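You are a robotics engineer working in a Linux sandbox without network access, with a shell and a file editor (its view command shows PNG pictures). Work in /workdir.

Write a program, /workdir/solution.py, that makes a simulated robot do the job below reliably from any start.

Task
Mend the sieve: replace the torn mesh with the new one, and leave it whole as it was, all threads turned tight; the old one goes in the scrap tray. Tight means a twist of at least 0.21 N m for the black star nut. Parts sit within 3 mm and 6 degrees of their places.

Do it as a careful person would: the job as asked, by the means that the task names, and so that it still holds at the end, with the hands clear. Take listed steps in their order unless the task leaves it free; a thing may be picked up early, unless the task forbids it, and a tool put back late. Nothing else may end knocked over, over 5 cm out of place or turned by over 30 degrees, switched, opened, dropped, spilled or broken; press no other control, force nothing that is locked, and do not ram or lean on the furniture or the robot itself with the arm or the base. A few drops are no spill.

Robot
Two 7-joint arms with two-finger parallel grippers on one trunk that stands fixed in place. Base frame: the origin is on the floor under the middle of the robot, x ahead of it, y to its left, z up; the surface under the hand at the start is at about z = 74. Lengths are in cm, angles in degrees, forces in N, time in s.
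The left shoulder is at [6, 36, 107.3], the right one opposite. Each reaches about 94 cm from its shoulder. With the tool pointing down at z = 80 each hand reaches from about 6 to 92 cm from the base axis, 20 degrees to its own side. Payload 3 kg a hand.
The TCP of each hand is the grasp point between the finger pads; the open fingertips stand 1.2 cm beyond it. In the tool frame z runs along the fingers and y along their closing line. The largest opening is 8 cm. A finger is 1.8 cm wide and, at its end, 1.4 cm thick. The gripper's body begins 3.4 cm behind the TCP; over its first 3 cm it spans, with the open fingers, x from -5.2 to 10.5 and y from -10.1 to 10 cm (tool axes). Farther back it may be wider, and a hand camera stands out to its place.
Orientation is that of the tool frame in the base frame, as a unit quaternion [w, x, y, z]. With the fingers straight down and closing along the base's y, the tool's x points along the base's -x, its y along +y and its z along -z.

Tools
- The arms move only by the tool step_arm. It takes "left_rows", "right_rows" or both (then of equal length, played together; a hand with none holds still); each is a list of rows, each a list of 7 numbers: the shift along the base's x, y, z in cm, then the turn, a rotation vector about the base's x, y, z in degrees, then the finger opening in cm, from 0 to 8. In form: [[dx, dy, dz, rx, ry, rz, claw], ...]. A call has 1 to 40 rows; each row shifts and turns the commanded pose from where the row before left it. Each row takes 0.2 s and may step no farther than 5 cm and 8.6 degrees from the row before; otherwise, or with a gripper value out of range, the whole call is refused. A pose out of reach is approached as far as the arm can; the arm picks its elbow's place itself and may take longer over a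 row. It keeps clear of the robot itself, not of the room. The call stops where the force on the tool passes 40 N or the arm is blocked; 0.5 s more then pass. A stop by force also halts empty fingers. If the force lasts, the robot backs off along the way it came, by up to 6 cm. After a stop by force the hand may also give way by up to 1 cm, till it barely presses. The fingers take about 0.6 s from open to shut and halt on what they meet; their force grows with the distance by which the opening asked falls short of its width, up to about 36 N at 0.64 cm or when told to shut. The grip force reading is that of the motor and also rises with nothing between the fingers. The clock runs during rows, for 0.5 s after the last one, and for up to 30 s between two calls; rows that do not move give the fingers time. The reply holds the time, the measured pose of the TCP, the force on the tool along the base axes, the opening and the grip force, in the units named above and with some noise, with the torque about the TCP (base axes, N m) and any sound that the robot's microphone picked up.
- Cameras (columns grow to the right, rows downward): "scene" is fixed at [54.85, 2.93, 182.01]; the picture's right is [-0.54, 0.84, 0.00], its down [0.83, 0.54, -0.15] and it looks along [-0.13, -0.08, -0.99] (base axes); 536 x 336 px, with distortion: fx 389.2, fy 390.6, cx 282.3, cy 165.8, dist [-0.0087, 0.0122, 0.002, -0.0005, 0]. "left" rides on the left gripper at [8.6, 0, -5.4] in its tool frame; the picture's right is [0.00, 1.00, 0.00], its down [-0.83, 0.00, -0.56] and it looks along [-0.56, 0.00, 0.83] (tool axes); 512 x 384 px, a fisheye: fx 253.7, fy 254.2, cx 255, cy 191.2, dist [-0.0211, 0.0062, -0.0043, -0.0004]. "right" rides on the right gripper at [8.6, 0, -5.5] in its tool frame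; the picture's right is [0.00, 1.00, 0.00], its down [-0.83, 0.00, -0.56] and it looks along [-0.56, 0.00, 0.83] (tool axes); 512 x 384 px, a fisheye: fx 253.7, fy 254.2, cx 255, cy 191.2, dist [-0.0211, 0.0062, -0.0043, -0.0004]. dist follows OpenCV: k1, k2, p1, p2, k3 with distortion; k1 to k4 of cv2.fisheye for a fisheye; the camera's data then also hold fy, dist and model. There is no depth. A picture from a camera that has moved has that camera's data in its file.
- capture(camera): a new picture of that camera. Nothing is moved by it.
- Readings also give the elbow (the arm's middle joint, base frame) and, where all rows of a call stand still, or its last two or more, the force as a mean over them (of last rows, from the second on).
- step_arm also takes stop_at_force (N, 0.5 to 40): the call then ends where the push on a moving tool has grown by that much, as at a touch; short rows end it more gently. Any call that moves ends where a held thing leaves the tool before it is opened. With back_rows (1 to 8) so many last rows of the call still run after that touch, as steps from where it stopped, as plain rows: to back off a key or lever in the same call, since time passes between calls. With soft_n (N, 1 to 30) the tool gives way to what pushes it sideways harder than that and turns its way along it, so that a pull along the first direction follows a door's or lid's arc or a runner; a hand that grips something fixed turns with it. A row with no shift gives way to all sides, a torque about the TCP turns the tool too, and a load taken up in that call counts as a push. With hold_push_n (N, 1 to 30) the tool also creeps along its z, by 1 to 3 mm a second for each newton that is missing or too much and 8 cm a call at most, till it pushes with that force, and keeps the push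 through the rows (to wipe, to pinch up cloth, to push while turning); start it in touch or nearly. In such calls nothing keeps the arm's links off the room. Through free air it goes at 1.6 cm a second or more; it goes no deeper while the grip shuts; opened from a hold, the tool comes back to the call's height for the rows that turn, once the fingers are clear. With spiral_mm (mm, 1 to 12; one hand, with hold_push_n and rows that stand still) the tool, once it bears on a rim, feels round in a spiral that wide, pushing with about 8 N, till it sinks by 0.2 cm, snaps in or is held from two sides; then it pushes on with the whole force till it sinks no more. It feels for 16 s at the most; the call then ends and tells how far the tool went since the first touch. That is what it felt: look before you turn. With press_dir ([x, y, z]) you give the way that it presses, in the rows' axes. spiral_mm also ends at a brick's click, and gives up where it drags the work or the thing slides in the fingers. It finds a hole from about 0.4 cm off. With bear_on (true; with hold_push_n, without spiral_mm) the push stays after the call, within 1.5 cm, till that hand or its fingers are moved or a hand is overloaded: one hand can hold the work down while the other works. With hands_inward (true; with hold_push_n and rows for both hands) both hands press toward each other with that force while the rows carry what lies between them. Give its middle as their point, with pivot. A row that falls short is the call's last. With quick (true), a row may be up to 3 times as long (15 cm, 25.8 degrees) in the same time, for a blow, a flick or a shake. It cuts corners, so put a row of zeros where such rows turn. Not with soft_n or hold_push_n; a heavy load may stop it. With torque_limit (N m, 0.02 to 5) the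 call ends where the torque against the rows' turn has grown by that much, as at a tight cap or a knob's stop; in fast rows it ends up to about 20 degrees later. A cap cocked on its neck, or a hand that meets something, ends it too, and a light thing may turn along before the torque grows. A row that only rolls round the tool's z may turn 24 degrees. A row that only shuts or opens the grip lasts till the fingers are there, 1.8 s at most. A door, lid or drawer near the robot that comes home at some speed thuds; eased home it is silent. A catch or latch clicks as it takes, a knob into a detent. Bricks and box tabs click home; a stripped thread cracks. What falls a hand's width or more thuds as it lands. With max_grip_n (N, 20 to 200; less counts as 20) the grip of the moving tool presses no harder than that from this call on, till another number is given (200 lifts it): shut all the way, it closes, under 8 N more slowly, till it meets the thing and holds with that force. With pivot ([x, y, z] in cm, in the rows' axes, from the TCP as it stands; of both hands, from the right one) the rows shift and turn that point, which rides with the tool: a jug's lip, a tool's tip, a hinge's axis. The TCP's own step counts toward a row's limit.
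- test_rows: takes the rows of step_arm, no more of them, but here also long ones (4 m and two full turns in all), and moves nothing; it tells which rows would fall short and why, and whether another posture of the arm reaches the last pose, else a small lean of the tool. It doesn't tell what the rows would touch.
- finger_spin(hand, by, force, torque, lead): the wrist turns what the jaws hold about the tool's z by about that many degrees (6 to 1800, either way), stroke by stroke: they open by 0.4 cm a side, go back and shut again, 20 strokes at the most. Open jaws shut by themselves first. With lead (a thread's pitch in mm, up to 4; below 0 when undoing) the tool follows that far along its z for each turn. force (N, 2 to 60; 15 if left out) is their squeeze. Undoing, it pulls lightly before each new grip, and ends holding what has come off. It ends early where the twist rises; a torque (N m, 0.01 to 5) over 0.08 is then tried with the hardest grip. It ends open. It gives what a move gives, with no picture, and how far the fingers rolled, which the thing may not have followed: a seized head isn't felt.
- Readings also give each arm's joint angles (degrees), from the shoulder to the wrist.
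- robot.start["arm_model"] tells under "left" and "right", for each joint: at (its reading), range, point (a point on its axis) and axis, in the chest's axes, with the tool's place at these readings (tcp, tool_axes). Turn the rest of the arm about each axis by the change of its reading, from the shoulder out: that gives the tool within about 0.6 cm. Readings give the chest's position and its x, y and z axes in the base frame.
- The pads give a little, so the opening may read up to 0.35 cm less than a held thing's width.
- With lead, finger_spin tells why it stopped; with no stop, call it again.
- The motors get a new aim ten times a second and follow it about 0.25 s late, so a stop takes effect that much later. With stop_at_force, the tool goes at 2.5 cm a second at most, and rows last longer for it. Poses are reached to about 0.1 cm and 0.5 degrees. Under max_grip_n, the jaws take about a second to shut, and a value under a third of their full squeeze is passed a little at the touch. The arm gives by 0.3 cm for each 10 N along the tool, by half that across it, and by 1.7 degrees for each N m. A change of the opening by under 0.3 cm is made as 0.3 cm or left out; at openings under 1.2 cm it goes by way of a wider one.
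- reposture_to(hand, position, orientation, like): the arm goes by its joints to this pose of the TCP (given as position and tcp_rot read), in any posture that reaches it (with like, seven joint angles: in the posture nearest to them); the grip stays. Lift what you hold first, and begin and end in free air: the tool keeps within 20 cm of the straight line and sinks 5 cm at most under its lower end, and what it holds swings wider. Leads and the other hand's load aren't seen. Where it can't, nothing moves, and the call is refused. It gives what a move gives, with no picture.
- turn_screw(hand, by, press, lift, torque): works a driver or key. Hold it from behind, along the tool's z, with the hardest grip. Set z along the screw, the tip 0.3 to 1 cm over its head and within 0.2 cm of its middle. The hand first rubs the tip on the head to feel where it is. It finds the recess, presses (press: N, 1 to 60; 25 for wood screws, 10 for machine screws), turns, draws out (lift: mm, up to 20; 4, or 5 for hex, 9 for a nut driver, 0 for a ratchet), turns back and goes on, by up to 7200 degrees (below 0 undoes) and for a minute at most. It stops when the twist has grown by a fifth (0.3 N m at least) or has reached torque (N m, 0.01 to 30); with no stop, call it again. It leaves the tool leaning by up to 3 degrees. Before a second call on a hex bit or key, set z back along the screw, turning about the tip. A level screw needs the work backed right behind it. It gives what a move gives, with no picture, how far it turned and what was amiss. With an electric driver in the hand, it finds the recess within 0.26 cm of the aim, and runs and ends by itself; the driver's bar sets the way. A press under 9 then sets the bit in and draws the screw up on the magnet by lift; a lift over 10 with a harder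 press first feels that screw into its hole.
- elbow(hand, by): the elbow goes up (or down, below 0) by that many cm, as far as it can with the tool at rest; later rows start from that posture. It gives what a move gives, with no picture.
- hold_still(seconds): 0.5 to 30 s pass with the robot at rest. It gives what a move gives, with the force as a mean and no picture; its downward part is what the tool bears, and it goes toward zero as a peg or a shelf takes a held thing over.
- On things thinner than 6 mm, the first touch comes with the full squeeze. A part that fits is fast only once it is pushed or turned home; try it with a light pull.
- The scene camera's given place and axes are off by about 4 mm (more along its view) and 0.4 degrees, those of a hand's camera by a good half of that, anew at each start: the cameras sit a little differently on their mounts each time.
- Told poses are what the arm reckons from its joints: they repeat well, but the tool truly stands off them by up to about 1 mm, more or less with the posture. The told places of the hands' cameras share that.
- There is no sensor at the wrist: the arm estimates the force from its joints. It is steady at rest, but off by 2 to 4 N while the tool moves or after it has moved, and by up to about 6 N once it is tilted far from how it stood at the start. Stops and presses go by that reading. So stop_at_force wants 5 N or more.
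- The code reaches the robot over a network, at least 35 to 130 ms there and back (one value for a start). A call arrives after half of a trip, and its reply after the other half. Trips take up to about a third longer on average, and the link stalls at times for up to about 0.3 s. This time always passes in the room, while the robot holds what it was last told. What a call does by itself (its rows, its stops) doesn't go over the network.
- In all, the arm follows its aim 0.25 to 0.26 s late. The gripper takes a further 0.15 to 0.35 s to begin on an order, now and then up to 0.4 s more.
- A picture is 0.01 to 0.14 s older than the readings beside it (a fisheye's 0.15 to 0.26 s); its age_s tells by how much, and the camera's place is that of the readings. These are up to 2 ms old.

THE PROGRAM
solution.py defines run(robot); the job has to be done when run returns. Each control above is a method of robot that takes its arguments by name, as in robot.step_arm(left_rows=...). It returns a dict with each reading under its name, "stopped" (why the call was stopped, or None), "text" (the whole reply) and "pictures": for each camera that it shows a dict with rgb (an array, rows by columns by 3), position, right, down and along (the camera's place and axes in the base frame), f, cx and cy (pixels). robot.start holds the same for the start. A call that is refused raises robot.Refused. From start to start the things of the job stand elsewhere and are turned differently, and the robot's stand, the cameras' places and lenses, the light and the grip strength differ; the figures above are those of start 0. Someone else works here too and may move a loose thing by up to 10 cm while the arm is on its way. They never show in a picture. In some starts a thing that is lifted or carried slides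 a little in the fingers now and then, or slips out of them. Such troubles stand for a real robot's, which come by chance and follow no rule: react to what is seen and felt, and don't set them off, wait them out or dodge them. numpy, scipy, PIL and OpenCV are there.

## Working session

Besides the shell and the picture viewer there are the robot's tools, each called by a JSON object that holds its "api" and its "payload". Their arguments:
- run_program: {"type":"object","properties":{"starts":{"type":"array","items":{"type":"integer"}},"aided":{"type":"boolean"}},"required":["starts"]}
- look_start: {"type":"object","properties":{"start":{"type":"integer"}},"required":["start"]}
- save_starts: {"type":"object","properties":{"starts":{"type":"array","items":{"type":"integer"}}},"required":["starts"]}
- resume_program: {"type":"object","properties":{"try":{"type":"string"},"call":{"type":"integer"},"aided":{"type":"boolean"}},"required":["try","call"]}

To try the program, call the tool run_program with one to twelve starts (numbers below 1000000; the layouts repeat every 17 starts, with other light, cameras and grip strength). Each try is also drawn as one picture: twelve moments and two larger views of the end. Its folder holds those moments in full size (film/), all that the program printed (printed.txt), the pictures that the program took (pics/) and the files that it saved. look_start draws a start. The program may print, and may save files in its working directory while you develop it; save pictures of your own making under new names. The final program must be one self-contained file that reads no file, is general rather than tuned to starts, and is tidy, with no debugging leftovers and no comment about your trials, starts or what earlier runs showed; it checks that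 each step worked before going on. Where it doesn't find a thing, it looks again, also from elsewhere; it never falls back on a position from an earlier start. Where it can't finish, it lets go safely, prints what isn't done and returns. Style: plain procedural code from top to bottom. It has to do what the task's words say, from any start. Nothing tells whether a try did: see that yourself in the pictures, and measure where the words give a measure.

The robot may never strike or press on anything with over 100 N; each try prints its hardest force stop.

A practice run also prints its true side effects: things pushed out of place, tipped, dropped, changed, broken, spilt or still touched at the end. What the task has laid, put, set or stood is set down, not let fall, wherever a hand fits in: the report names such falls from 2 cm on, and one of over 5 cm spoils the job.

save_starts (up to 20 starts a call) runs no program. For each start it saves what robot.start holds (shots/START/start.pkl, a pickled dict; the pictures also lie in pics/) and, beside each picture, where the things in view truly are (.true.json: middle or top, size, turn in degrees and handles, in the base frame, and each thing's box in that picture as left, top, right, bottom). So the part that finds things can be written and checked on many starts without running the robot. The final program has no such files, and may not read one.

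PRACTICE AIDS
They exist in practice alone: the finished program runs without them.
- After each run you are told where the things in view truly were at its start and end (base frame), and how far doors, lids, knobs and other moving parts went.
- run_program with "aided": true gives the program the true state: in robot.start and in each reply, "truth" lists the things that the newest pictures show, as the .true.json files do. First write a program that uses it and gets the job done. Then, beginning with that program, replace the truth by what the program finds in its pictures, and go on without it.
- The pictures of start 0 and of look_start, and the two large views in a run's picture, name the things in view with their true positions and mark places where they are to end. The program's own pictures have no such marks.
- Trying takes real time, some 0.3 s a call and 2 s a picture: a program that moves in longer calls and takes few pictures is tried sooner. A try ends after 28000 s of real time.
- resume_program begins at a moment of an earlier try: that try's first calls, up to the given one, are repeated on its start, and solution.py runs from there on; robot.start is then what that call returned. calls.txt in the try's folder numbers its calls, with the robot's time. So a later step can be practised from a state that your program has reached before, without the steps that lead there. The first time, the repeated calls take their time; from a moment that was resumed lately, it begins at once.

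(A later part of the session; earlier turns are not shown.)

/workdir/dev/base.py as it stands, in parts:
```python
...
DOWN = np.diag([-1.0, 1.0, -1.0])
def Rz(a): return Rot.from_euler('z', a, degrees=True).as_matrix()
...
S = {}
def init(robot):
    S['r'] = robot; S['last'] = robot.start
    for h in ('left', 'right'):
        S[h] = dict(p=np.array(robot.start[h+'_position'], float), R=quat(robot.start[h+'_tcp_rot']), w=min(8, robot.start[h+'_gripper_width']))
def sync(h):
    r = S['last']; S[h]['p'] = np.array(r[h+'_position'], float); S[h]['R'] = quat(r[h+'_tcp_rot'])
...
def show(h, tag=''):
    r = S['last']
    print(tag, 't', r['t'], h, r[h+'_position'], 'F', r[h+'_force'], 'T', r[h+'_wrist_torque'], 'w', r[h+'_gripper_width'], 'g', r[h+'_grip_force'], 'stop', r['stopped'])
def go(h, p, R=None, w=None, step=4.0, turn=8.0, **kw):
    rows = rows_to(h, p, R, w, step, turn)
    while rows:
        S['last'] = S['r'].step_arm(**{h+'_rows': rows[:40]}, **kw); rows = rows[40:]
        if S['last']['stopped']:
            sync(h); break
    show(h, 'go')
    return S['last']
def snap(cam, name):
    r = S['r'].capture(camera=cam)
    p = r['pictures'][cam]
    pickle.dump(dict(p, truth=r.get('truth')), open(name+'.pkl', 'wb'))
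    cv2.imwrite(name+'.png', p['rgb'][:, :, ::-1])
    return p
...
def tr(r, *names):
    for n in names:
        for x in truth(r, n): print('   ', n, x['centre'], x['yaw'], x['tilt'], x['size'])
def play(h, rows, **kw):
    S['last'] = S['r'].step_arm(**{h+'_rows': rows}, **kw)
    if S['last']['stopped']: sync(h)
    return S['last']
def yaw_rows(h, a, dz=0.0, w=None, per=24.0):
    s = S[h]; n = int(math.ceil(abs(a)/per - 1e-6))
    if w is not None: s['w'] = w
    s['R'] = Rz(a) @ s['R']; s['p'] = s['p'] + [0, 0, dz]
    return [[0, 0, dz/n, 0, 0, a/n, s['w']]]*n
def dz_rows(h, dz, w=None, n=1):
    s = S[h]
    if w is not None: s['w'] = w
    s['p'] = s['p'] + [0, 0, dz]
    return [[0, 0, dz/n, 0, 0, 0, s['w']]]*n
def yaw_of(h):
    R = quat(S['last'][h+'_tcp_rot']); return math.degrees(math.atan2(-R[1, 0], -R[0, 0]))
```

{"api": "run_program", "payload": {"starts": [0,5,6,10], "aided": true}}

```text
start 0: the program ran to its end; ended at 61 s after 54 calls; force stops 0; side effects: none; picture: runs/009_start0/film.png
truly, at the start (base frame, cm): sieve base frame middle [64.5, 6.7, 78.6], turned -91.0 degrees; new mesh middle [51.5, 35.4, 76.4], turned -163.0 degrees; sieve clamp frame middle [64.5, 6.7, 78.9], turned -91.0 degrees; green sieve handle middle [64.8, 18.4, 81.3], turned 89.0 degrees; green sieve handle middle [64.3, -5.0, 81.3], turned -91.0 degrees; black star nut middle [64.8, 16.8, 82.1], turned -91.0 degrees; black star nut middle [64.3, -3.4, 82.1], turned -91.0 degrees; torn mesh middle [64.5, 6.7, 77.5], turned -91.0 degrees; scrap tray top [48.0, -24.1, 74.4], turned -89.0 degrees; scrap tray middle [48.0, -24.1, 75.7], turned -89.0 degrees; mesh board middle [54.9, 46.5, 75.1], turned -74.0 degrees
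truly, at the end (base frame, cm): sieve base frame middle [64.5, 6.7, 78.6], turned -91.0 degrees; new mesh middle [51.5, 35.4, 76.4], turned -163.0 degrees; sieve clamp frame middle [64.5, 6.7, 78.9], turned -91.0 degrees; green sieve handle middle [64.8, 18.4, 81.3], turned 89.0 degrees; green sieve handle middle [64.3, -5.0, 81.3], turned -91.0 degrees; black star nut middle [64.8, 16.8, 82.1], turned -91.0 degrees; black star nut middle [64.3, -3.4, 82.1], turned -91.0 degrees; torn mesh middle [64.5, 6.7, 77.5], turned -91.0 degrees; scrap tray top [48.0, -24.1, 74.4], turned -89.0 degrees; mesh board middle [54.9, 46.5, 75.1], turned -74.0 degrees; scrap tray middle [48.0, -24.1, 75.7], turned -89.0 degrees
2, 0.3] T [0.01, 0.15, -0.02] w 8.02 g 0.1 stop None
      want [66.47  6.7  92.  ] [0.001, 0.001, 1.0, 0.001]
go t 28.2 left [66.34, 6.83, 92.09] F [0.4, 1.2, 1.0] T [-0.1, 0.01, 0.04] w 8.02 g 0.0 stop None
      want [66.47  6.75 92.  ] [0.001, 0.001, 1.0, 0.001]
go t 29.0 left [66.35, 6.82, 92.1] F [0.6, 1.1, 1.0] T [-0.08, 0.02, 0.05] w 8.02 g 0.1 stop None
      want [66.47  6.8  92.  ] [0.001, 0.001, 1.0, 0.001]
go t 29.8 left [66.34, 6.82, 92.1] F [0.4, 1.2, 1.0] T [-0.1, 0.0, 0.05] w 8.02 g 0.1 stop None
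      want [66.47  6.75 92.  ] [0.001, 0.001, 1.0, 0.001]
go t 30.5 left [66.34, 6.82, 92.1] F [0.5, 1.4, 1.0] T [-0.12, 0.01, 0.04] w 8.02 g 0.2 stop None
      want [66.47  6.7  92.  ] [0.001, 0.001, 1.0, 0.001]
go t 31.3 left [66.42, 6.77, 91.76] F [-0.5, 0.7, 0.7] T [0.05, -0.05, -0.15] w 8.02 g 0.1 stop None
      want [66.47  6.7  91.7 ] [0.001, 0.001, 1.0, 0.001]
go t 32.1 left [66.42, 6.78, 91.51] F [-0.3, 0.8, 1.0] T [0.16, 0.06, 0.05] w 8.02 g 0.1 stop None
      want [66.47  6.7  91.4 ] [0.001, 0.001, 1.0, 0.001]
gos t 34.9 left [56.24, 45.13, 100.11] F [0.2, -0.3, -0.3] T [0.05, 0.0, -0.2] w 8.02 g 0.1 stop None
gos t 36.9 right [61.43, 1.63, 95.0] F [-0.7, -0.2, 0.8] T [-0.18, -0.11, -0.05] w 8.02 g 0.1 stop None
still t 37.7 right [61.42, 1.64, 95.0] F [0.4, 0.1, -0.1] T [-0.24, -0.16, -0.01] w 8.02 g 0.0 stop None
gos t 40.2 right [60.13, -0.22, 92.0] F [0.4, -1.3, 1.6] T [0.1, -0.21, 0.04] w 6.0 g 0.1 stop None
still t 41.0 right [60.13, -0.21, 92.01] F [0.7, -0.8, 1.4] T [-0.07, -0.06, 0.04] w 6.0 g 0.1 stop None
gos t 45.2 right [60.12, 3.51, 95.06] F [0.3, -0.2, -0.8] T [-0.2, -0.14, 0.03] w 3.99 g 0.0 stop None
still t 46.0 right [60.1, 3.51, 95.07] F [0.0, -0.4, -0.9] T [-0.19, -0.18, 0.03] w 3.99 g 0.1 stop None
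gos t 49.0 right [57.59, 2.28, 92.16] F [-1.9, 0.7, 0.7] T [-0.2, -0.2, 0.14] w 2.01 g 0.1 stop None
still t 49.8 right [57.55, 2.32, 92.12] F [-1.6, 0.3, 0.6] T [-0.11, -0.25, 0.13] w 2.01 g 0.0 stop None
gos t 51.4 right [57.58, 2.31, 95.2] F [-0.9, 0.9, 0.3] T [-0.24, -0.12, -0.1] w 8.02 g 0.0 stop None
still t 52.1 right [57.58, 2.32, 95.19] F [-1.0, 0.8, 0.3] T [-0.23, -0.14, -0.1] w 8.02 g 0.1 stop None
gos t 56.6 right [61.41, 1.46, 92.08] F [0.5, 0.0, 0.4] T [-0.2, -0.06, -0.05] w 8.02 g 0.0 stop None
still t 57.4 right [61.36, 1.58, 92.11] F [1.2, 0.4, 0.5] T [-0.15, -0.01, -0.08] w 8.02 g 0.1 stop None
gos t 60.6 right [50.92, -45.21, 100.15] F [-2.3, 2.0, 1.0] T [-0.41, -0.29, -0.15] w 8.02 g 0.1 stop None

start 5: the program ran to its end; ended at 58 s after 54 calls; force stops 1, the hardest at 40 N; side effects: none; picture: runs/009_start5/film.png
truly, at the start (base frame, cm): sieve base frame middle [55.5, 15.3, 78.6], turned -68.0 degrees; new mesh middle [53.3, 44.3, 76.4], turned -89.0 degrees; sieve clamp frame middle [55.5, 15.3, 78.9], turned -68.0 degrees; green sieve handle middle [51.2, 26.2, 81.3], turned 112.0 degrees; green sieve handle middle [59.8, 4.4, 81.3], turned -68.0 degrees; black star nut middle [51.8, 24.7, 82.1], turned -68.0 degrees; black star nut middle [59.2, 5.9, 82.1], turned -68.0 degrees; torn mesh middle [55.5, 15.3, 77.5], turned -68.0 degrees; scrap tray top [62.5, -16.1, 74.4], turned -114.0 degrees; scrap tray middle [62.5, -16.1, 75.7], turned -114.0 degrees; mesh board middle [61.3, 46.6, 75.1], turned -94.0 degrees
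truly, at the end (base frame, cm): sieve base frame middle [55.5, 15.3, 78.6], turned -68.0 degrees; new mesh middle [53.3, 44.3, 76.4], turned -89.0 degrees; sieve clamp frame middle [55.5, 15.3, 78.9], turned -68.0 degrees; green sieve handle middle [51.2, 26.2, 81.3], turned 112.0 degrees; green sieve handle middle [59.8, 4.4, 81.3], turned -68.0 degrees; black star nut middle [51.8, 24.7, 82.1], turned -68.0 degrees; black star nut middle [59.2, 5.9, 82.1], turned -68.0 degrees; torn mesh middle [55.5, 15.3, 77.5], turned -68.0 degrees; scrap tray top [62.5, -16.1, 74.4], turned -114.0 degrees; mesh board middle [61.3, 46.6, 75.1], turned -94.0 degrees; scrap tray middle [62.5, -16.1, 75.7], turned -114.0 degrees
7, 0.15, 0.22] w 8.01 g 0.1 stop None
      want [57.47 15.35 92.  ] [-0.001, -0.001, 1.0, -0.001]
go t 28.0 left [57.42, 15.51, 92.06] F [0.5, 0.0, -1.1] T [-0.17, 0.19, 0.21] w 8.01 g 0.1 stop None
      want [57.47 15.4  92.  ] [-0.001, -0.001, 1.0, 0.0]
go t 28.8 left [57.42, 15.51, 92.05] F [0.3, 0.0, -1.2] T [-0.18, 0.16, 0.21] w 8.01 g 0.0 stop None
      want [57.47 15.35 92.  ] [-0.001, -0.001, 1.0, 0.0]
go t 29.5 left [57.4, 15.41, 92.08] F [0.1, 0.0, -2.1] T [-0.2, 0.17, 0.28] w 8.01 g 0.0 stop None
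      want [57.47 15.3  92.  ] [-0.001, -0.001, 1.0, 0.0]
go t 30.3 left [57.41, 15.41, 91.81] F [0.3, 0.5, -0.9] T [-0.26, 0.2, 0.27] w 8.01 g 0.1 stop None
      want [57.47 15.3  91.7 ] [-0.001, -0.001, 1.0, 0.0]
go t 31.0 left [57.41, 15.4, 91.48] F [0.7, -0.7, 0.2] T [-0.02, 0.19, 0.19] w 8.01 g 0.1 stop None
      want [57.47 15.3  91.4 ] [-0.001, -0.001, 1.0, 0.0]
gos t 33.4 left [54.52, 45.11, 100.12] F [0.3, 0.5, 0.0] T [-0.28, -0.03, 0.13] w 8.01 g 0.1 stop None
gos t 35.1 right [52.48, 10.34, 95.01] F [1.2, 1.0, 1.5] T [-0.05, 0.04, -0.05] w 8.01 g 0.0 stop None
still t 35.9 right [52.46, 10.31, 95.02] F [2.4, 0.4, 1.9] T [0.03, 0.08, -0.08] w 8.01 g 0.0 stop None
gos t 38.3 right [51.15, 8.4, 92.02] F [3.0, 1.2, 1.0] T [-0.04, 0.18, -0.09] w 5.98 g 0.0 stop None
still t 39.1 right [51.15, 8.44, 92.04] F [2.2, 1.9, 0.9] T [-0.13, 0.13, -0.13] w 5.98 g 0.0 stop None
gos t 43.2 right [51.14, 12.17, 95.11] F [1.6, -0.1, 0.8] T [0.03, 0.03, -0.08] w 3.99 g 0.2 stop None
still t 43.9 right [51.15, 12.15, 95.11] F [2.5, 0.4, -0.4] T [-0.05, 0.11, -0.12] w 3.99 g 0.1 stop None
gos t 46.7 right [48.62, 10.95, 92.12] F [2.3, 1.1, 2.7] T [0.08, 0.16, 0.08] w 1.99 g 0.1 stop None
still t 47.5 right [48.62, 10.96, 92.13] F [1.1, 2.1, 2.3] T [-0.08, 0.09, 0.04] w 1.99 g 0.0 stop None
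gos t 49.0 right [48.61, 11.0, 95.15] F [1.1, 2.5, 0.6] T [-0.17, -0.03, -0.02] w 8.01 g 0.0 stop None
still t 49.8 right [48.59, 11.01, 95.15] F [1.1, 2.6, 0.6] T [-0.18, -0.04, -0.03] w 8.01 g 0.2 stop None
gos t 54.2 right [52.39, 10.28, 92.11] F [0.6, 1.0, 2.8] T [-0.15, -0.01, -0.12] w 8.01 g 0.0 stop None
still t 54.9 right [52.43, 10.24, 92.11] F [1.0, 1.3, 2.8] T [-0.11, -0.04, -0.14] w 8.01 g 0.1 stop None
gos t 58.3 right [58.89, -44.92, 100.15] F [0.7, 1.7, 0.8] T [-0.07, 0.04, -0.24] w 8.01 g 0.0 stop stopped in row 14 (right hand): the force on the tool passed its limit at 40 N (the readings are from after the stop); the commanded pose is now the measured one

start 6: the program ran to its end; ended at 64 s after 54 calls; force stops 0; side effects: none; picture: runs/009_start6/film.png
truly, at the start (base frame, cm): sieve base frame middle [56.4, 16.5, 78.6], turned -61.0 degrees; new mesh middle [54.3, 53.3, 76.4], turned -97.0 degrees; sieve clamp frame middle [56.4, 16.5, 78.9], turned -61.0 degrees; green sieve handle middle [50.9, 26.7, 81.3], turned 119.0 degrees; green sieve handle middle [62.0, 6.2, 81.3], turned -61.0 degrees; black star nut middle [51.6, 25.3, 82.1], turned -61.0 degrees; black star nut middle [61.3, 7.6, 82.1], turned -61.0 degrees; torn mesh middle [56.4, 16.5, 77.5], turned -61.0 degrees; scrap tray top [51.8, -12.0, 74.4], turned -89.0 degrees; scrap tray middle [51.8, -12.0, 75.7], turned -89.0 degrees; mesh board middle [55.4, 51.9, 75.1], turned -93.0 degrees
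truly, at the end (base frame, cm): sieve base frame middle [56.4, 16.5, 78.6], turned -61.0 degrees; new mesh middle [54.3, 53.3, 76.4], turned -97.0 degrees; sieve clamp frame middle [56.4, 16.5, 78.9], turned -61.0 degrees; green sieve handle middle [50.9, 26.7, 81.3], turned 119.0 degrees; green sieve handle middle [62.0, 6.2, 81.3], turned -61.0 degrees; black star nut middle [51.6, 25.3, 82.1], turned -61.0 degrees; black star nut middle [61.3, 7.6, 82.1], turned -61.0 degrees; torn mesh middle [56.4, 16.5, 77.5], turned -61.0 degrees; scrap tray top [51.8, -12.0, 74.4], turned -89.0 degrees; mesh board middle [55.4, 51.9, 75.1], turned -93.0 degrees; scrap tray middle [51.8, -12.0, 75.7], turned -89.0 degrees
0.3, 1.4] T [-0.18, 0.1, 0.14] w 7.97 g 0.1 stop None
      want [58.37 16.5  92.  ] [0.0, -0.001, 1.0, 0.002]
go t 29.3 left [58.33, 16.7, 92.06] F [-0.4, 0.5, 1.3] T [-0.21, 0.07, 0.15] w 7.97 g 0.1 stop None
      want [58.37 16.55 92.  ] [0.0, -0.001, 1.0, 0.002]
go t 30.1 left [58.33, 16.7, 92.07] F [-0.2, 0.5, 1.3] T [-0.21, 0.08, 0.15] w 7.97 g 0.1 stop None
      want [58.37 16.6  92.  ] [0.0, -0.001, 1.0, 0.002]
go t 30.9 left [58.33, 16.7, 92.06] F [-0.3, 0.6, 1.3] T [-0.22, 0.07, 0.14] w 7.97 g 0.0 stop None
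      want [58.37 16.55 92.  ] [0.0, -0.001, 1.0, 0.002]
go t 31.7 left [58.31, 16.59, 92.11] F [-0.7, 0.9, 1.5] T [-0.18, 0.15, 0.13] w 7.97 g 0.0 stop None
      want [58.37 16.5  92.  ] [0.0, -0.001, 1.0, 0.002]
go t 32.5 left [58.32, 16.61, 91.79] F [-0.4, 0.8, 1.8] T [-0.1, -0.01, 0.11] w 7.97 g 0.0 stop None
      want [58.37 16.5  91.7 ] [0.0, -0.001, 1.0, 0.002]
go t 33.4 left [58.31, 16.59, 91.48] F [-0.7, 1.7, 1.3] T [-0.24, -0.1, 0.09] w 7.97 g 0.1 stop None
      want [58.37 16.5  91.4 ] [0.0, -0.001, 1.0, 0.002]
gos t 35.8 left [46.38, 45.17, 100.04] F [-1.0, 0.0, 0.1] T [-0.01, 0.11, 0.1] w 7.97 g 0.1 stop None
gos t 37.9 right [53.35, 11.52, 94.88] F [1.4, 0.9, 0.8] T [0.09, 0.0, 0.07] w 8.0 g 0.0 stop None
still t 38.9 right [53.4, 11.46, 94.93] F [0.8, 1.0, 1.0] T [0.06, -0.05, 0.07] w 8.0 g 0.0 stop None
gos t 41.6 right [52.04, 9.63, 92.01] F [-0.3, -0.2, -0.5] T [0.1, -0.2, -0.03] w 6.01 g 0.0 stop None
still t 42.6 right [52.06, 9.6, 92.0] F [-0.1, 0.1, -0.7] T [0.04, -0.18, -0.02] w 6.01 g 0.0 stop None
gos t 46.7 right [52.06, 13.32, 95.05] F [0.2, 0.0, 0.6] T [0.08, -0.02, -0.13] w 4.0 g 0.2 stop None
still t 47.5 right [52.06, 13.32, 95.05] F [0.1, 0.2, 0.6] T [0.05, -0.06, -0.11] w 4.0 g 0.0 stop None
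gos t 50.5 right [49.49, 12.2, 92.07] F [1.3, -0.1, 1.4] T [0.29, -0.06, 0.04] w 2.01 g 0.0 stop None
still t 51.3 right [49.5, 12.17, 92.05] F [0.4, -0.5, 0.2] T [0.31, -0.15, 0.03] w 2.01 g 0.0 stop None
gos t 53.0 right [49.45, 12.12, 95.1] F [-0.4, -1.0, -0.8] T [0.22, -0.25, 0.05] w 8.0 g 0.0 stop None
still t 53.8 right [49.45, 12.12, 95.09] F [-0.5, -0.9, -0.7] T [0.25, -0.27, 0.05] w 8.0 g 0.0 stop None
gos t 59.1 right [53.32, 11.35, 92.06] F [-0.1, 0.6, -0.2] T [0.09, -0.27, -0.05] w 8.0 g 0.1 stop None
still t 60.6 right [53.32, 11.36, 92.07] F [-0.1, 0.5, -0.1] T [0.09, -0.22, -0.03] w 8.0 g 0.0 stop None
gos t 64.2 right [53.26, -44.98, 100.03] F [0.4, 7.8, -1.4] T [0.02, -0.01, 0.0] w 8.0 g 0.2 stop None

start 10: the program ran to its end; ended at 58 s after 54 calls; force stops 0; side effects: none; picture: runs/009_start10/film.png
truly, at the start (base frame, cm): sieve base frame middle [47.6, 14.4, 78.6], turned -85.0 degrees; new mesh middle [54.4, 41.6, 76.4], turned 115.0 degrees; sieve clamp frame middle [47.6, 14.4, 78.9], turned -85.0 degrees; green sieve handle middle [46.6, 26.1, 81.3], turned 95.0 degrees; green sieve handle middle [48.6, 2.8, 81.3], turned -85.0 degrees; black star nut middle [46.8, 24.5, 82.1], turned -85.0 degrees; black star nut middle [48.4, 4.4, 82.1], turned -85.0 degrees; torn mesh middle [47.6, 14.4, 77.5], turned -85.0 degrees; scrap tray top [48.3, -15.6, 74.4], turned -113.0 degrees; scrap tray middle [48.3, -15.6, 75.7], turned -113.0 degrees; mesh board middle [52.4, 50.5, 75.1], turned -83.0 degrees
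truly, at the end (base frame, cm): sieve base frame middle [47.6, 14.4, 78.6], turned -85.0 degrees; new mesh middle [54.4, 41.6, 76.4], turned 115.0 degrees; sieve clamp frame middle [47.6, 14.4, 78.9], turned -85.0 degrees; green sieve handle middle [46.6, 26.1, 81.3], turned 95.0 degrees; green sieve handle middle [48.6, 2.8, 81.3], turned -85.0 degrees; black star nut middle [46.8, 24.5, 82.1], turned -85.0 degrees; black star nut middle [48.4, 4.4, 82.1], turned -85.0 degrees; torn mesh middle [47.6, 14.4, 77.5], turned -85.0 degrees; scrap tray top [48.3, -15.6, 74.4], turned -113.0 degrees; mesh board middle [52.4, 50.5, 75.1], turned -83.0 degrees; scrap tray middle [48.3, -15.6, 75.7], turned -113.0 degrees
 T [-0.24, -0.05, 0.0] w 7.97 g 0.1 stop None
      want [49.57 14.4  92.  ] [0.001, 0.0, 1.0, 0.002]
go t 26.7 left [49.47, 14.61, 92.06] F [-0.4, 0.4, -0.8] T [-0.15, -0.08, 0.09] w 7.97 g 0.1 stop None
      want [49.57 14.45 92.  ] [0.001, 0.0, 1.0, 0.002]
go t 27.4 left [49.48, 14.6, 92.06] F [-0.2, 0.5, -0.8] T [-0.16, -0.06, 0.09] w 7.97 g 0.1 stop None
      want [49.57 14.5  92.  ] [0.001, 0.0, 1.0, 0.002]
go t 28.1 left [49.48, 14.6, 92.06] F [-0.2, 0.6, -0.8] T [-0.16, -0.06, 0.09] w 7.97 g 0.2 stop None
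      want [49.57 14.45 92.  ] [0.001, 0.0, 1.0, 0.002]
go t 28.9 left [49.54, 14.54, 92.1] F [-0.3, 1.0, -0.3] T [-0.19, -0.13, 0.14] w 7.97 g 0.0 stop None
      want [49.57 14.4  92.  ] [0.001, 0.0, 1.0, 0.002]
go t 29.6 left [49.52, 14.53, 91.8] F [-0.8, 0.4, 0.0] T [-0.12, -0.03, 0.08] w 7.97 g 0.0 stop None
      want [49.57 14.4  91.7 ] [0.001, 0.0, 1.0, 0.002]
go t 30.4 left [49.52, 14.52, 91.54] F [0.4, 0.9, -0.9] T [-0.34, -0.03, 0.11] w 7.97 g 0.1 stop None
      want [49.57 14.4  91.4 ] [0.001, 0.0, 1.0, 0.002]
gos t 32.8 left [46.04, 45.17, 100.11] F [0.0, 1.5, -1.0] T [-0.26, 0.09, -0.19] w 7.97 g 0.1 stop None
gos t 34.5 right [44.61, 9.43, 95.0] F [0.0, -0.7, -1.3] T [0.14, 0.04, 0.01] w 8.0 g 0.1 stop None
still t 35.4 right [44.59, 9.39, 94.99] F [0.3, -0.2, -2.0] T [0.0, 0.02, -0.04] w 8.0 g 0.0 stop None
gos t 37.9 right [43.21, 7.58, 92.07] F [-0.1, 1.9, 0.1] T [-0.21, -0.15, 0.11] w 6.01 g 0.1 stop None
still t 38.7 right [43.23, 7.56, 92.05] F [0.2, 1.5, -0.1] T [-0.17, -0.12, 0.1] w 6.01 g 0.0 stop None
gos t 42.7 right [43.26, 11.26, 95.05] F [-0.3, -0.7, 1.0] T [0.05, -0.05, 0.11] w 4.0 g 0.1 stop None
still t 43.5 right [43.25, 11.26, 95.07] F [-0.2, -0.9, 1.0] T [0.06, -0.04, 0.12] w 4.0 g 0.0 stop None
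gos t 46.3 right [40.69, 10.02, 92.13] F [-1.0, 1.0, -2.5] T [-0.15, -0.19, 0.13] w 2.01 g 0.0 stop None
still t 47.0 right [40.72, 10.04, 92.12] F [-0.8, 0.9, -3.3] T [-0.12, -0.17, 0.09] w 2.01 g 0.1 stop None
gos t 48.5 right [40.72, 10.06, 95.17] F [0.6, -0.6, 0.2] T [0.07, 0.09, 0.07] w 8.0 g 0.0 stop None
still t 49.3 right [40.73, 10.06, 95.16] F [0.7, -0.6, 0.4] T [0.08, 0.1, 0.07] w 8.0 g 0.0 stop None
gos t 53.8 right [44.55, 9.29, 92.05] F [0.3, -0.8, -0.7] T [0.04, -0.04, 0.17] w 8.0 g 0.1 stop None
still t 54.6 right [44.54, 9.28, 92.06] F [0.0, -0.7, -0.4] T [0.03, -0.05, 0.16] w 8.0 g 0.0 stop None
gos t 58.1 right [56.56, -44.96, 100.08] F [-3.3, 9.0, -1.9] T [-0.31, -0.05, -0.28] w 8.0 g 0.0 stop None
```

View /workdir/start0/pics/000_left.png

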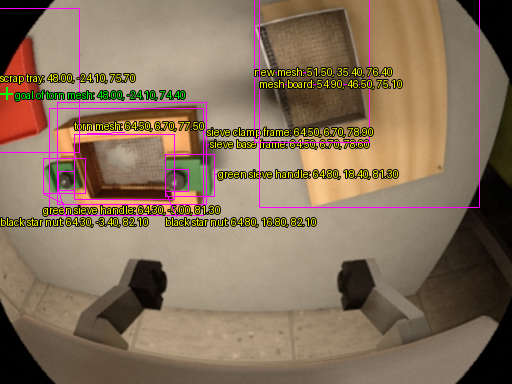

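View /workdir/runs/009_start5/film.png

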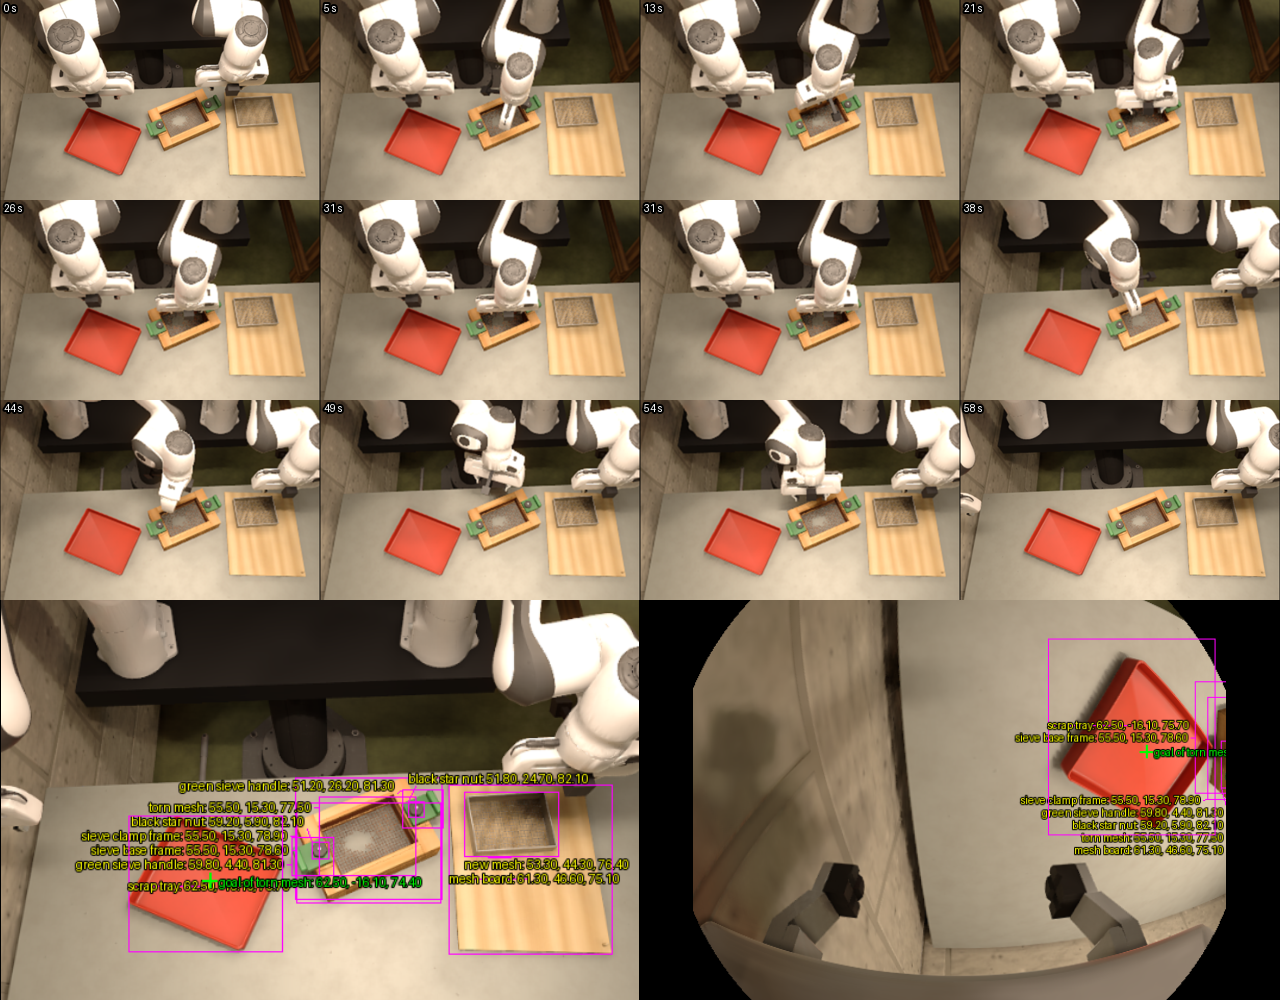

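```bash
cd /workdir; ls runs/009_start5 runs/009_start5/film; cat runs/009_start0/printed.txt | cut -c1-140 | head -40
```

```text
runs/009_start5:
calls.txt
film
film.png
left0.pkl
left0early.pkl
left1.pkl
left1early.pkl
left2.pkl
left3.pkl
left4.pkl
left5.pkl
pics
printed.txt
right0.pkl
right0early.pkl
right1.pkl
right1early.pkl
right2.pkl
right3.pkl
right4.pkl
right5.pkl
solution.py

runs/009_start5/film:
00_0s.png
01_5s.png
02_13s.png
03_21s.png
04_26s.png
05_31s.png
06_31s.png
07_38s.png
08_44s.png
09_49s.png
10_54s.png
11_58s.png
gos t 1.8 left [66.48, 6.57, 94.99] F [-0.6, 0.8, 2.2] T [0.05, -0.11, -0.07] w 8.02 g 0.1 stop None
still t 2.6 left [66.48, 6.64, 94.97] F [-0.6, 1.0, 2.1] T [-0.1, 0.01, -0.08] w 8.02 g 0.0 stop None
gos t 5.1 left [65.14, 8.57, 92.06] F [0.1, 0.3, 1.1] T [0.04, 0.2, 0.07] w 6.0 g 0.1 stop None
still t 6.0 left [65.14, 8.58, 92.06] F [-0.1, 0.5, 1.6] T [0.19, 0.18, -0.09] w 6.0 g 0.0 stop None
gos t 10.0 left [65.13, 4.76, 95.2] F [1.4, 1.0, 0.7] T [0.09, 0.28, 0.05] w 3.99 g 0.1 stop None
still t 10.8 left [65.15, 4.77, 95.08] F [0.2, 1.2, 0.7] T [0.07, -0.05, 0.15] w 3.99 g 0.0 stop None
gos t 13.7 left [62.62, 6.01, 92.13] F [0.0, 2.0, 1.0] T [-0.16, 0.03, 0.0] w 2.01 g 0.0 stop None
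still t 14.5 left [62.62, 5.96, 92.12] F [0.2, 2.2, 0.9] T [-0.08, 0.1, -0.09] w 2.01 g 0.1 stop None
gos t 16.0 left [62.64, 6.02, 95.12] F [-0.3, 0.7, 1.2] T [0.08, 0.04, -0.03] w 8.02 g 0.1 stop None
still t 16.8 left [62.64, 6.03, 95.11] F [-0.4, 0.7, 1.1] T [0.09, 0.04, -0.03] w 8.02 g 0.0 stop None
gos t 21.3 left [66.39, 6.78, 92.07] F [0.2, 0.1, 1.9] T [0.18, 0.02, -0.05] w 8.02 g 0.1 stop None
still t 22.1 left [66.4, 6.8, 92.08] F [0.3, 0.6, 1.8] T [0.1, 0.1, -0.08] w 8.02 g 0.2 stop None
gos t 23.5 left [66.42, 6.75, 92.06] F [0.9, 1.2, 0.4] T [0.01, 0.16, -0.01] w 8.02 g 0.1 stop None
go t 24.3 left [66.42, 6.75, 92.07] F [0.8, 1.3, 0.4] T [0.0, 0.16, -0.01] w 8.02 g 0.1 stop None
      want [66.53  6.7  92.  ] [0.001, 0.001, 1.0, 0.001]
go t 25.1 left [66.42, 6.75, 92.07] F [0.9, 1.1, 0.4] T [0.03, 0.17, -0.02] w 8.02 g 0.0 stop None
      want [66.56  6.7  92.  ] [0.001, 0.001, 1.0, 0.001]
go t 25.9 left [66.42, 6.75, 92.07] F [0.8, 1.1, 0.4] T [0.02, 0.15, -0.02] w 8.02 g 0.1 stop None
      want [66.53  6.7  92.  ] [0.001, 0.001, 1.0, 0.001]
go t 26.6 left [66.42, 6.75, 92.07] F [0.8, 1.3, 0.4] T [0.01, 0.16, -0.01] w 8.02 g 0.1 stop None
      want [66.5  6.7 92. ] [0.001, 0.001, 1.0, 0.001]
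go t 27.4 left [66.42, 6.75, 92.07] F [0.7, 1.2, 0.3] T [0.01, 0.15, -0.02] w 8.02 g 0.1 stop None
      want [66.47  6.7  92.  ] [0.001, 0.001, 1.0, 0.001]
go t 28.2 left [66.34, 6.83, 92.09] F [0.4, 1.2, 1.0] T [-0.1, 0.01, 0.04] w 8.02 g 0.0 stop None
      want [66.47  6.75 92.  ] [0.001, 0.001, 1.0, 0.001]
go t 29.0 left [66.35, 6.82, 92.1] F [0.6, 1.1, 1.0] T [-0.08, 0.02, 0.05] w 8.02 g 0.1 stop None
      want [66.47  6.8  92.  ] [0.001, 0.001, 1.0, 0.001]
go t 29.8 left [66.34, 6.82, 92.1] F [0.4, 1.2, 1.0] T [-0.1, 0.0, 0.05] w 8.02 g 0.1 stop None
      want [66.47  6.75 92.  ] [0.001, 0.001, 1.0, 0.001]
go t 30.5 left [66.34, 6.82, 92.1] F [0.5, 1.4, 1.0] T [-0.12, 0.01, 0.04] w 8.02 g 0.2 stop None
      want [66.47  6.7  92.  ] [0.001, 0.001, 1.0, 0.001]
go t 31.3 left [66.42, 6.77, 91.76] F [-0.5, 0.7, 0.7] T [0.05, -0.05, -0.15] w 8.02 g 0.1 stop None
      want [66.47  6.7  91.7 ] [0.001, 0.001, 1.0, 0.001]
go t 32.1 left [66.42, 6.78, 91.51] F [-0.3, 0.8, 1.0] T [0.16, 0.06, 0.05] w 8.02 g 0.1 stop None
      want [66.47  6.7  91.4 ] [0.001, 0.001, 1.0, 0.001]
gos t 34.9 left [56.24, 45.13, 100.11] F [0.2, -0.3, -0.3] T [0.05, 0.0, -0.2] w 8.02 g 0.1 stop None
gos t 36.9 right [61.43, 1.63, 95.0] F [-0.7, -0.2, 0.8] T [-0.18, -0.11, -0.05] w 8.02 g 0.1 stop None
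still t 37.7 right [61.42, 1.64, 95.0] F [0.4, 0.1, -0.1] T [-0.24, -0.16, -0.01] w 8.02 g 0.0 stop None
gos t 40.2 right [60.13, -0.22, 92.0] F [0.4, -1.3, 1.6] T [0.1, -0.21, 0.04] w 6.0 g 0.1 stop None
still t 41.0 right [60.13, -0.21, 92.01] F [0.7, -0.8, 1.4] T [-0.07, -0.06, 0.04] w 6.0 g 0.1 stop None
```

```bash
cd /workdir; cat dev/dims3.py | head -60; cat dev/e3.py; cat dev/e4.py; cat runs/004_start0/calls.txt | cut -c1-150 | tail -12; cat runs/004_start0/printed.txt | cut -c1-150 | tail -20
```

```text
from dims import *
import json
V=data(); S=shapes(D)
fixed={'su','mx','my','mh','bh','ch','rz','sz','p0','b1','bw','bz','nz1','nb','lz0','clz','cj'}|{k for k in D if k[0]=='f'}
D.update(bi=8.25,bj=6.15,ci=8.25,r0=2.5,r1=2.9,pw=2.3,p1=3.3,b0=3.5,mt=0.2,ho=0.45)
free=[k for k in D if k not in fixed]; S=shapes(D)
OBS=[]
for v in V:
    v['T']=v['told'].copy(); v['T'][:3,3]+=v['tool'][:3,:3]@[0.38,0.17,-0.23]
    its=[(S[k],T) for k,T in v['things']]
    best=None
    for i,(k,T) in enumerate(v['things']):
        if k in('base','clamp'):
            T2,sc,n=locate(v,S[k],T,[.15,.15,.15,.3,.3,.6],its[:i]+its[i+1:])
            if n>200 and (best is None or n*sc>best[0]): best=(n*sc,T2[:3,3]-T[:3,3])
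    if best and v['name'] not in('006h4','007m3','006f9'): v['T'][:3,3]-=best[1]
    for i,(k,T) in enumerate(v['things']):
        sg=np.array([.1,.1,.08,.5,.5,.7])
        T2,sc,n=locate(v,S[k],T,sg,its[:i]+its[i+1:])
        dist=np.linalg.norm(T[:3,3]-v['T'][:3,3])
        if n>(50 if k=='nut' else 100) and sc>0.45 and dist<(16 if k in('nut','handle') else 25): OBS.append([v,i,k,T,T2,sg])
print(len(OBS))
for it in range(12):
    S=shapes(D); Sd={}
    for k in free:
        D2=dict(D); D2[k]+=0.0005; Sd[k]=shapes(D2)
    H=np.eye(len(free))/0.1**2; g=np.zeros(len(free)); scs={}
    for o in OBS:
        v,i,k,T0,T,sg=o
        others=[(S[kk],TT) for j,(kk,TT) in enumerate(v['things']) if j!=i]
        T,sc,n=fit(v,S[k],T,sg,others,(3,2),T0); o[4]=T; scs.setdefault(k,[]).append(sc)
        P,t,idx=outline(v,S[k],T,others); reach=4 if it<4 else 3 if it<8 else 2
        q,nr,w,off=find_edges(v,carry(T,P),t@T[:3,:3].T,reach)
        res=lambda T,P:((project(v,carry(T,P))-q)*nr).sum(1)
        r=res(T,P); Jp=np.array([(res(nudged(T,0.01*e),P)-r)/0.01 for e in np.eye(6)]).T
        Jd=np.zeros((len(P),len(free))); R0=S[k]['rows'][idx]
        for j,f in enumerate(free):
            R1=Sd[f][k]['rows']
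            if len(R1)!=len(S[k]['rows']): continue
            R1=R1[idx]
            if np.allclose(R1,R0,atol=1e-7): continue
            dP=R1[:,:3]-R0[:,:3]+(P-R0[:,:3])*((R1[:,12]-R0[:,12])/np.maximum(R0[:,12],1e-6))[:,None]
            Jd[:,j]=(res(T,P+dP)-r)/0.0005
        ww=w/(1+(r/(reach/2))**2)**2/4
        Hpp=Jp.T@(Jp*ww[:,None])+np.diag(1/sg**2); Hpd=Jp.T@(Jd*ww[:,None]); gp=Jp.T@(ww*r)+gap(T0,T)/sg**2
        H+=Jd.T@(Jd*ww[:,None])-Hpd.T@np.linalg.solve(Hpp,Hpd); g+=Jd.T@(ww*r)-Hpd.T@np.linalg.solve(Hpp,gp)
    d=-np.linalg.solve(H,g)
    for f,x in zip(free,d): D[f]+=x
    print(it,{k:(len(s),round(np.mean(s),3)) for k,s in scs.items()})
print({k:round(float(D[k]),3) for k in free})
json.dump(D,open('/workdir/dev/D.json','w'))
S=shapes(D); ims=[]
for v in V:
    if v['name'] in '002v2 006f5 006h7 007b3 007n1 005nut_table'.split():
        th=[list(x) for x in v['things']]
        for o in OBS:
            if o[0] is v: th[o[1]][1]=o[4]
        ims.append(draw(v,[(S[k],T) for k,T in th],1.6))
montage(ims,2,'/workdir/view/a.png')
def run(robot):
    init(robot)
    t0 = time.time()
    b = truth(robot.start, 'sieve base frame')[0]
    c = np.array(b['centre']); yaw = b['yaw'] + 90
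    h = 'left'
    n = np.array(max(truth(robot.start, 'black star nut'), key=lambda x: x['centre'][1])['centre'])
    go(h, [n[0], n[1], 90], Rz(yaw-90) @ DOWN, 3.5)
    go(h, [n[0], n[1], 90], Rz(yaw-180) @ DOWN, 3.5)
    go(h, [n[0], n[1], 82.75], None, 3.5, stop_at_force=8)
    snap(h, 'v0')
    for k in range(14):
        play(h, dz_rows(h, 0, 0.0)); show(h, 'shut')
        try:
            rows = yaw_rows(h, 240, 0.125*240/360)
            r = play(h, rows)
        except robot.Refused as e:
            print('refused', e); return
        show(h, 'turned'); print('   yaw', yaw_of(h), r[h+'_joint angles'])
        rows = dz_rows(h, 0, 3.5) + dz_rows(h, 1.6) + dz_rows(h, 0) + yaw_rows(h, -240) + dz_rows(h, 0) + dz_rows(h, -1.6)
        play(h, rows); show(h, 'back'); print('   yaw', yaw_of(h), time.time()-t0)
        if k % 2 == 1:
            rr = robot.capture(camera=h)
            tr(rr, 'black star nut', 'sieve base frame')
def grip(h, w): play(h, dz_rows(h, 0, w)); show(h, 'grip')
def goyaw(h, p, yaw, cur):
    rows = []
    d = np.array(p, float) - S[h]['p']; a = yaw - cur
    n = int(max(1, math.ceil(np.linalg.norm(d)/4.5), math.ceil(abs(a)/8.5)))
    S[h]['p'] = np.array(p, float); S[h]['R'] = Rz(yaw) @ DOWN
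    play(h, [[*map(float, d/n), 0, 0, a/n, S[h]['w']]]*n); show(h, 'goyaw')
def run(robot):
    init(robot); h = 'left'
    S[h]['p'][:2] = [64.8, 16.75]; S[h]['R'] = Rz(-181) @ DOWN; S[h]['w'] = 3.5
    go(h, [64.8, 16.75, 83.45])
    grip(h, 0); snap(h, 'nut_on')
    go(h, [64.8, 16.75, 86], step=1); snap(h, 'nut_up')
    play(h, yaw_rows(h, 180))
    go(h, [47, 14, 86]); go(h, [47, 14, 76]); go(h, [47, 14, 75.4], step=0.3, stop_at_force=6); snap(h, 'nut_down')
    grip(h, 3.5); go(h, [47, 14, 80]);  go(h, [52, 14, 80]); snap(h, 'nut_table')
    go(h, [52, 14, 88])
    go(h, [64.4, -3.45, 88]); play(h, yaw_rows(h, -180))
    go(h, [64.4, -3.45, 82.75])
    for k in range(9):
        play(h, dz_rows(h, 0, 0.0) + yaw_rows(h, 240, 0.08)); show(h, 'turned')
        if k == 8: break
        play(h, dz_rows(h, 0, 3.5) + dz_rows(h, 1.6) + dz_rows(h, 0) + yaw_rows(h, -240) + dz_rows(h, -1.6))
    print(S['last'][h+'_joint angles'])
    go(h, [64.4, -3.45, 86], step=1); play(h, yaw_rows(h, -60))
    go(h, [47, 4, 86]); go(h, [47, 4, 76]); go(h, [47, 4, 75.4], step=0.3, stop_at_force=6)
    grip(h, 3.5); go(h, [47, 4, 88])
    go(h, [68, 16.7, 87]); snap(h, 'h1')
    go(h, [64.8, 20.85, 87]); snap(h, 'h2')
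    go(h, [64.85, 20.85, 82.75], w=3.0, stop_at_force=8); snap(h, 'h3')
    grip(h, 0); snap(h, 'h4')
    go(h, [64.85, 20.85, 87.5], step=1); r = snap(h, 'h5')
    go(h, [42, 22, 87.5]); go(h, [42, 22, 78]); go(h, [42, 22, 76.7], step=0.3, stop_at_force=6); snap(h, 'h6')
    grip(h, 3); go(h, [42, 22, 82]); go(h, [46, 18, 82]); snap(h, 'h7');  go(h, [46, 18, 88])
    go(h, [68, 16.7, 86]); snap(h, 'f1')
    go(h, [63, 16.7, 86]); snap(h, 'f2')
    go(h, [64.3, -7.55, 87]); go(h, [64.3, -7.55, 82.75], w=3.0, stop_at_force=8)
    grip(h, 0)
    go(h, [64.3, -7.55, 87.5], step=1)
    go(h, [42, -4, 87.5]); go(h, [42, -4, 78]); go(h, [42, -4, 76.7], step=0.3, stop_at_force=6)
    grip(h, 3); go(h, [42, -4, 88])
    go(h, [70, 6.7, 90]); snap(h, 'f3')
    go(h, [62, 6.7, 86]); snap(h, 'f4')
    go(h, [75, 6.7, 86]); snap(h, 'f5')
42 94.5 s step_arm
43 95.7 s step_arm
44 98.3 s step_arm
45 102.1 s step_arm
46 102.1 s capture
47 103.3 s step_arm
48 105.9 s step_arm
49 109.9 s step_arm
50 111.1 s step_arm
51 113.6 s step_arm
52 117.4 s step_arm
53 117.6 s capture
turned t 98.3 left [64.82, 16.72, 84.04] F [0.5, 0.6, 0.3] T [0.05, 0.28, -0.02] w 2.81 g 35.5 stop None
   yaw 59.23438976140036 [58.6, 40.7, -42.9, 110.0, 38.9, 44.6, 52.9]
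back t 102.1 left [64.8, 16.67, 84.0] F [0.3, 0.0, 1.6] T [0.16, 0.17, -0.12] w 3.5 g 0.1 stop None
   yaw 179.08317251444302 231.0045464038849
    black star nut [64.8, 16.7, 82.8] -91.0 0 [3.0, 3.0, 1.6]
    black star nut [64.5, -3.5, 82.1] -91.0 0 [3.0, 3.0, 1.6]
    sieve base frame [64.6, 6.6, 78.6] -91.0 0 [24.0, 16.0, 9.2]
shut t 103.3 left [64.78, 16.71, 84.0] F [0.0, 0.5, 1.2] T [0.15, 0.07, 0.05] w 2.89 g 35.5 stop None
turned t 105.9 left [64.8, 16.75, 84.04] F [1.2, 1.3, 1.3] T [0.13, 0.07, 0.04] w 2.89 g 36.1 stop None
   yaw 59.17727376470109 [60.1, 41.7, -44.7, 109.7, 40.9, 45.7, 51.7]
back t 109.9 left [64.87, 16.76, 84.09] F [1.1, -0.4, 1.4] T [0.14, 0.19, -0.19] w 3.5 g 0.1 stop None
   yaw 178.8541122933623 247.04007601737976
shut t 111.1 left [64.77, 16.73, 84.08] F [1.5, -0.1, 1.3] T [0.0, 0.19, -0.13] w 2.77 g 35.9 stop None
turned t 113.6 left [64.82, 16.76, 84.18] F [0.1, -0.3, 1.5] T [0.1, -0.07, -0.14] w 2.77 g 35.8 stop None
   yaw 59.333488849331914 [61.6, 42.7, -46.6, 109.4, 42.4, 46.9, 51.1]
back t 117.4 left [64.79, 16.71, 84.18] F [0.1, 1.1, 1.1] T [-0.15, 0.15, 0.02] w 3.5 g 0.0 stop None
   yaw 179.0830606954185 261.6492648124695
    black star nut [64.8, 16.7, 82.8] 31.0 0 [3.0, 3.0, 1.6]
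    black star nut [64.4, -3.5, 82.1] -91.0 0 [3.0, 3.0, 1.6]
    sieve base frame [64.6, 6.6, 78.6] -91.0 0 [24.0, 16.0, 9.2]
```

```bash
cd /workdir; cat > dev/e8.py <<'E'
def txt(r): print('     |', r['text'].split('\n')[0][:400] if not r['stopped'] else r['stopped'])
def nut(robot):
    rr = robot.capture(camera='left'); tr(rr, 'black star nut', 'sieve base frame')
def run(robot):
    init(robot); h = 'left'
    S[h]['R'] = Rz(179) @ DOWN; S[h]['w'] = 3.5
    go(h, [64.79, 16.71, 83.45])
    play(h, dz_rows(h, 0, 0.0)); show(h, 'shut')
    go(h, [64.79, 16.71, 86], step=1); snap(h, 'nut_up')
    play(h, yaw_rows(h, 240)); show(h, 'rolled')
    go(h, [64.99, 16.81, 84.95]); nut(robot); snap(h, 'nut_over')
    r = play(h, dz_rows(h, 0, n=3), hold_push_n=8, spiral_mm=4); show(h, 'spiral'); print(r['text']); sync(h); nut(robot)
    snap(h, 'nut_in')
    for k in range(11):
        r = play(h, dz_rows(h, 0, 0.0) + yaw_rows(h, -240, -0.083) + dz_rows(h, 0, n=2), torque_limit=0.3); show(h, 'turned'); print('    yaw', round(yaw_of(h), 1)); nut(robot)
        if r['stopped']: print(r['text']); break
        play(h, dz_rows(h, 0, 3.5) + dz_rows(h, 1.6) + dz_rows(h, 0) + yaw_rows(h, 240) + dz_rows(h, -1.6)); 
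    r = robot.hold_still(seconds=1); S['last'] = r; show(h, 'held')
    play(h, dz_rows(h, 0, 3.5) + dz_rows(h, 0, n=3)); show(h, 'open'); nut(robot)
E
cat dev/base.py dev/e8.py > solution.py
```

```text
(no output)
```

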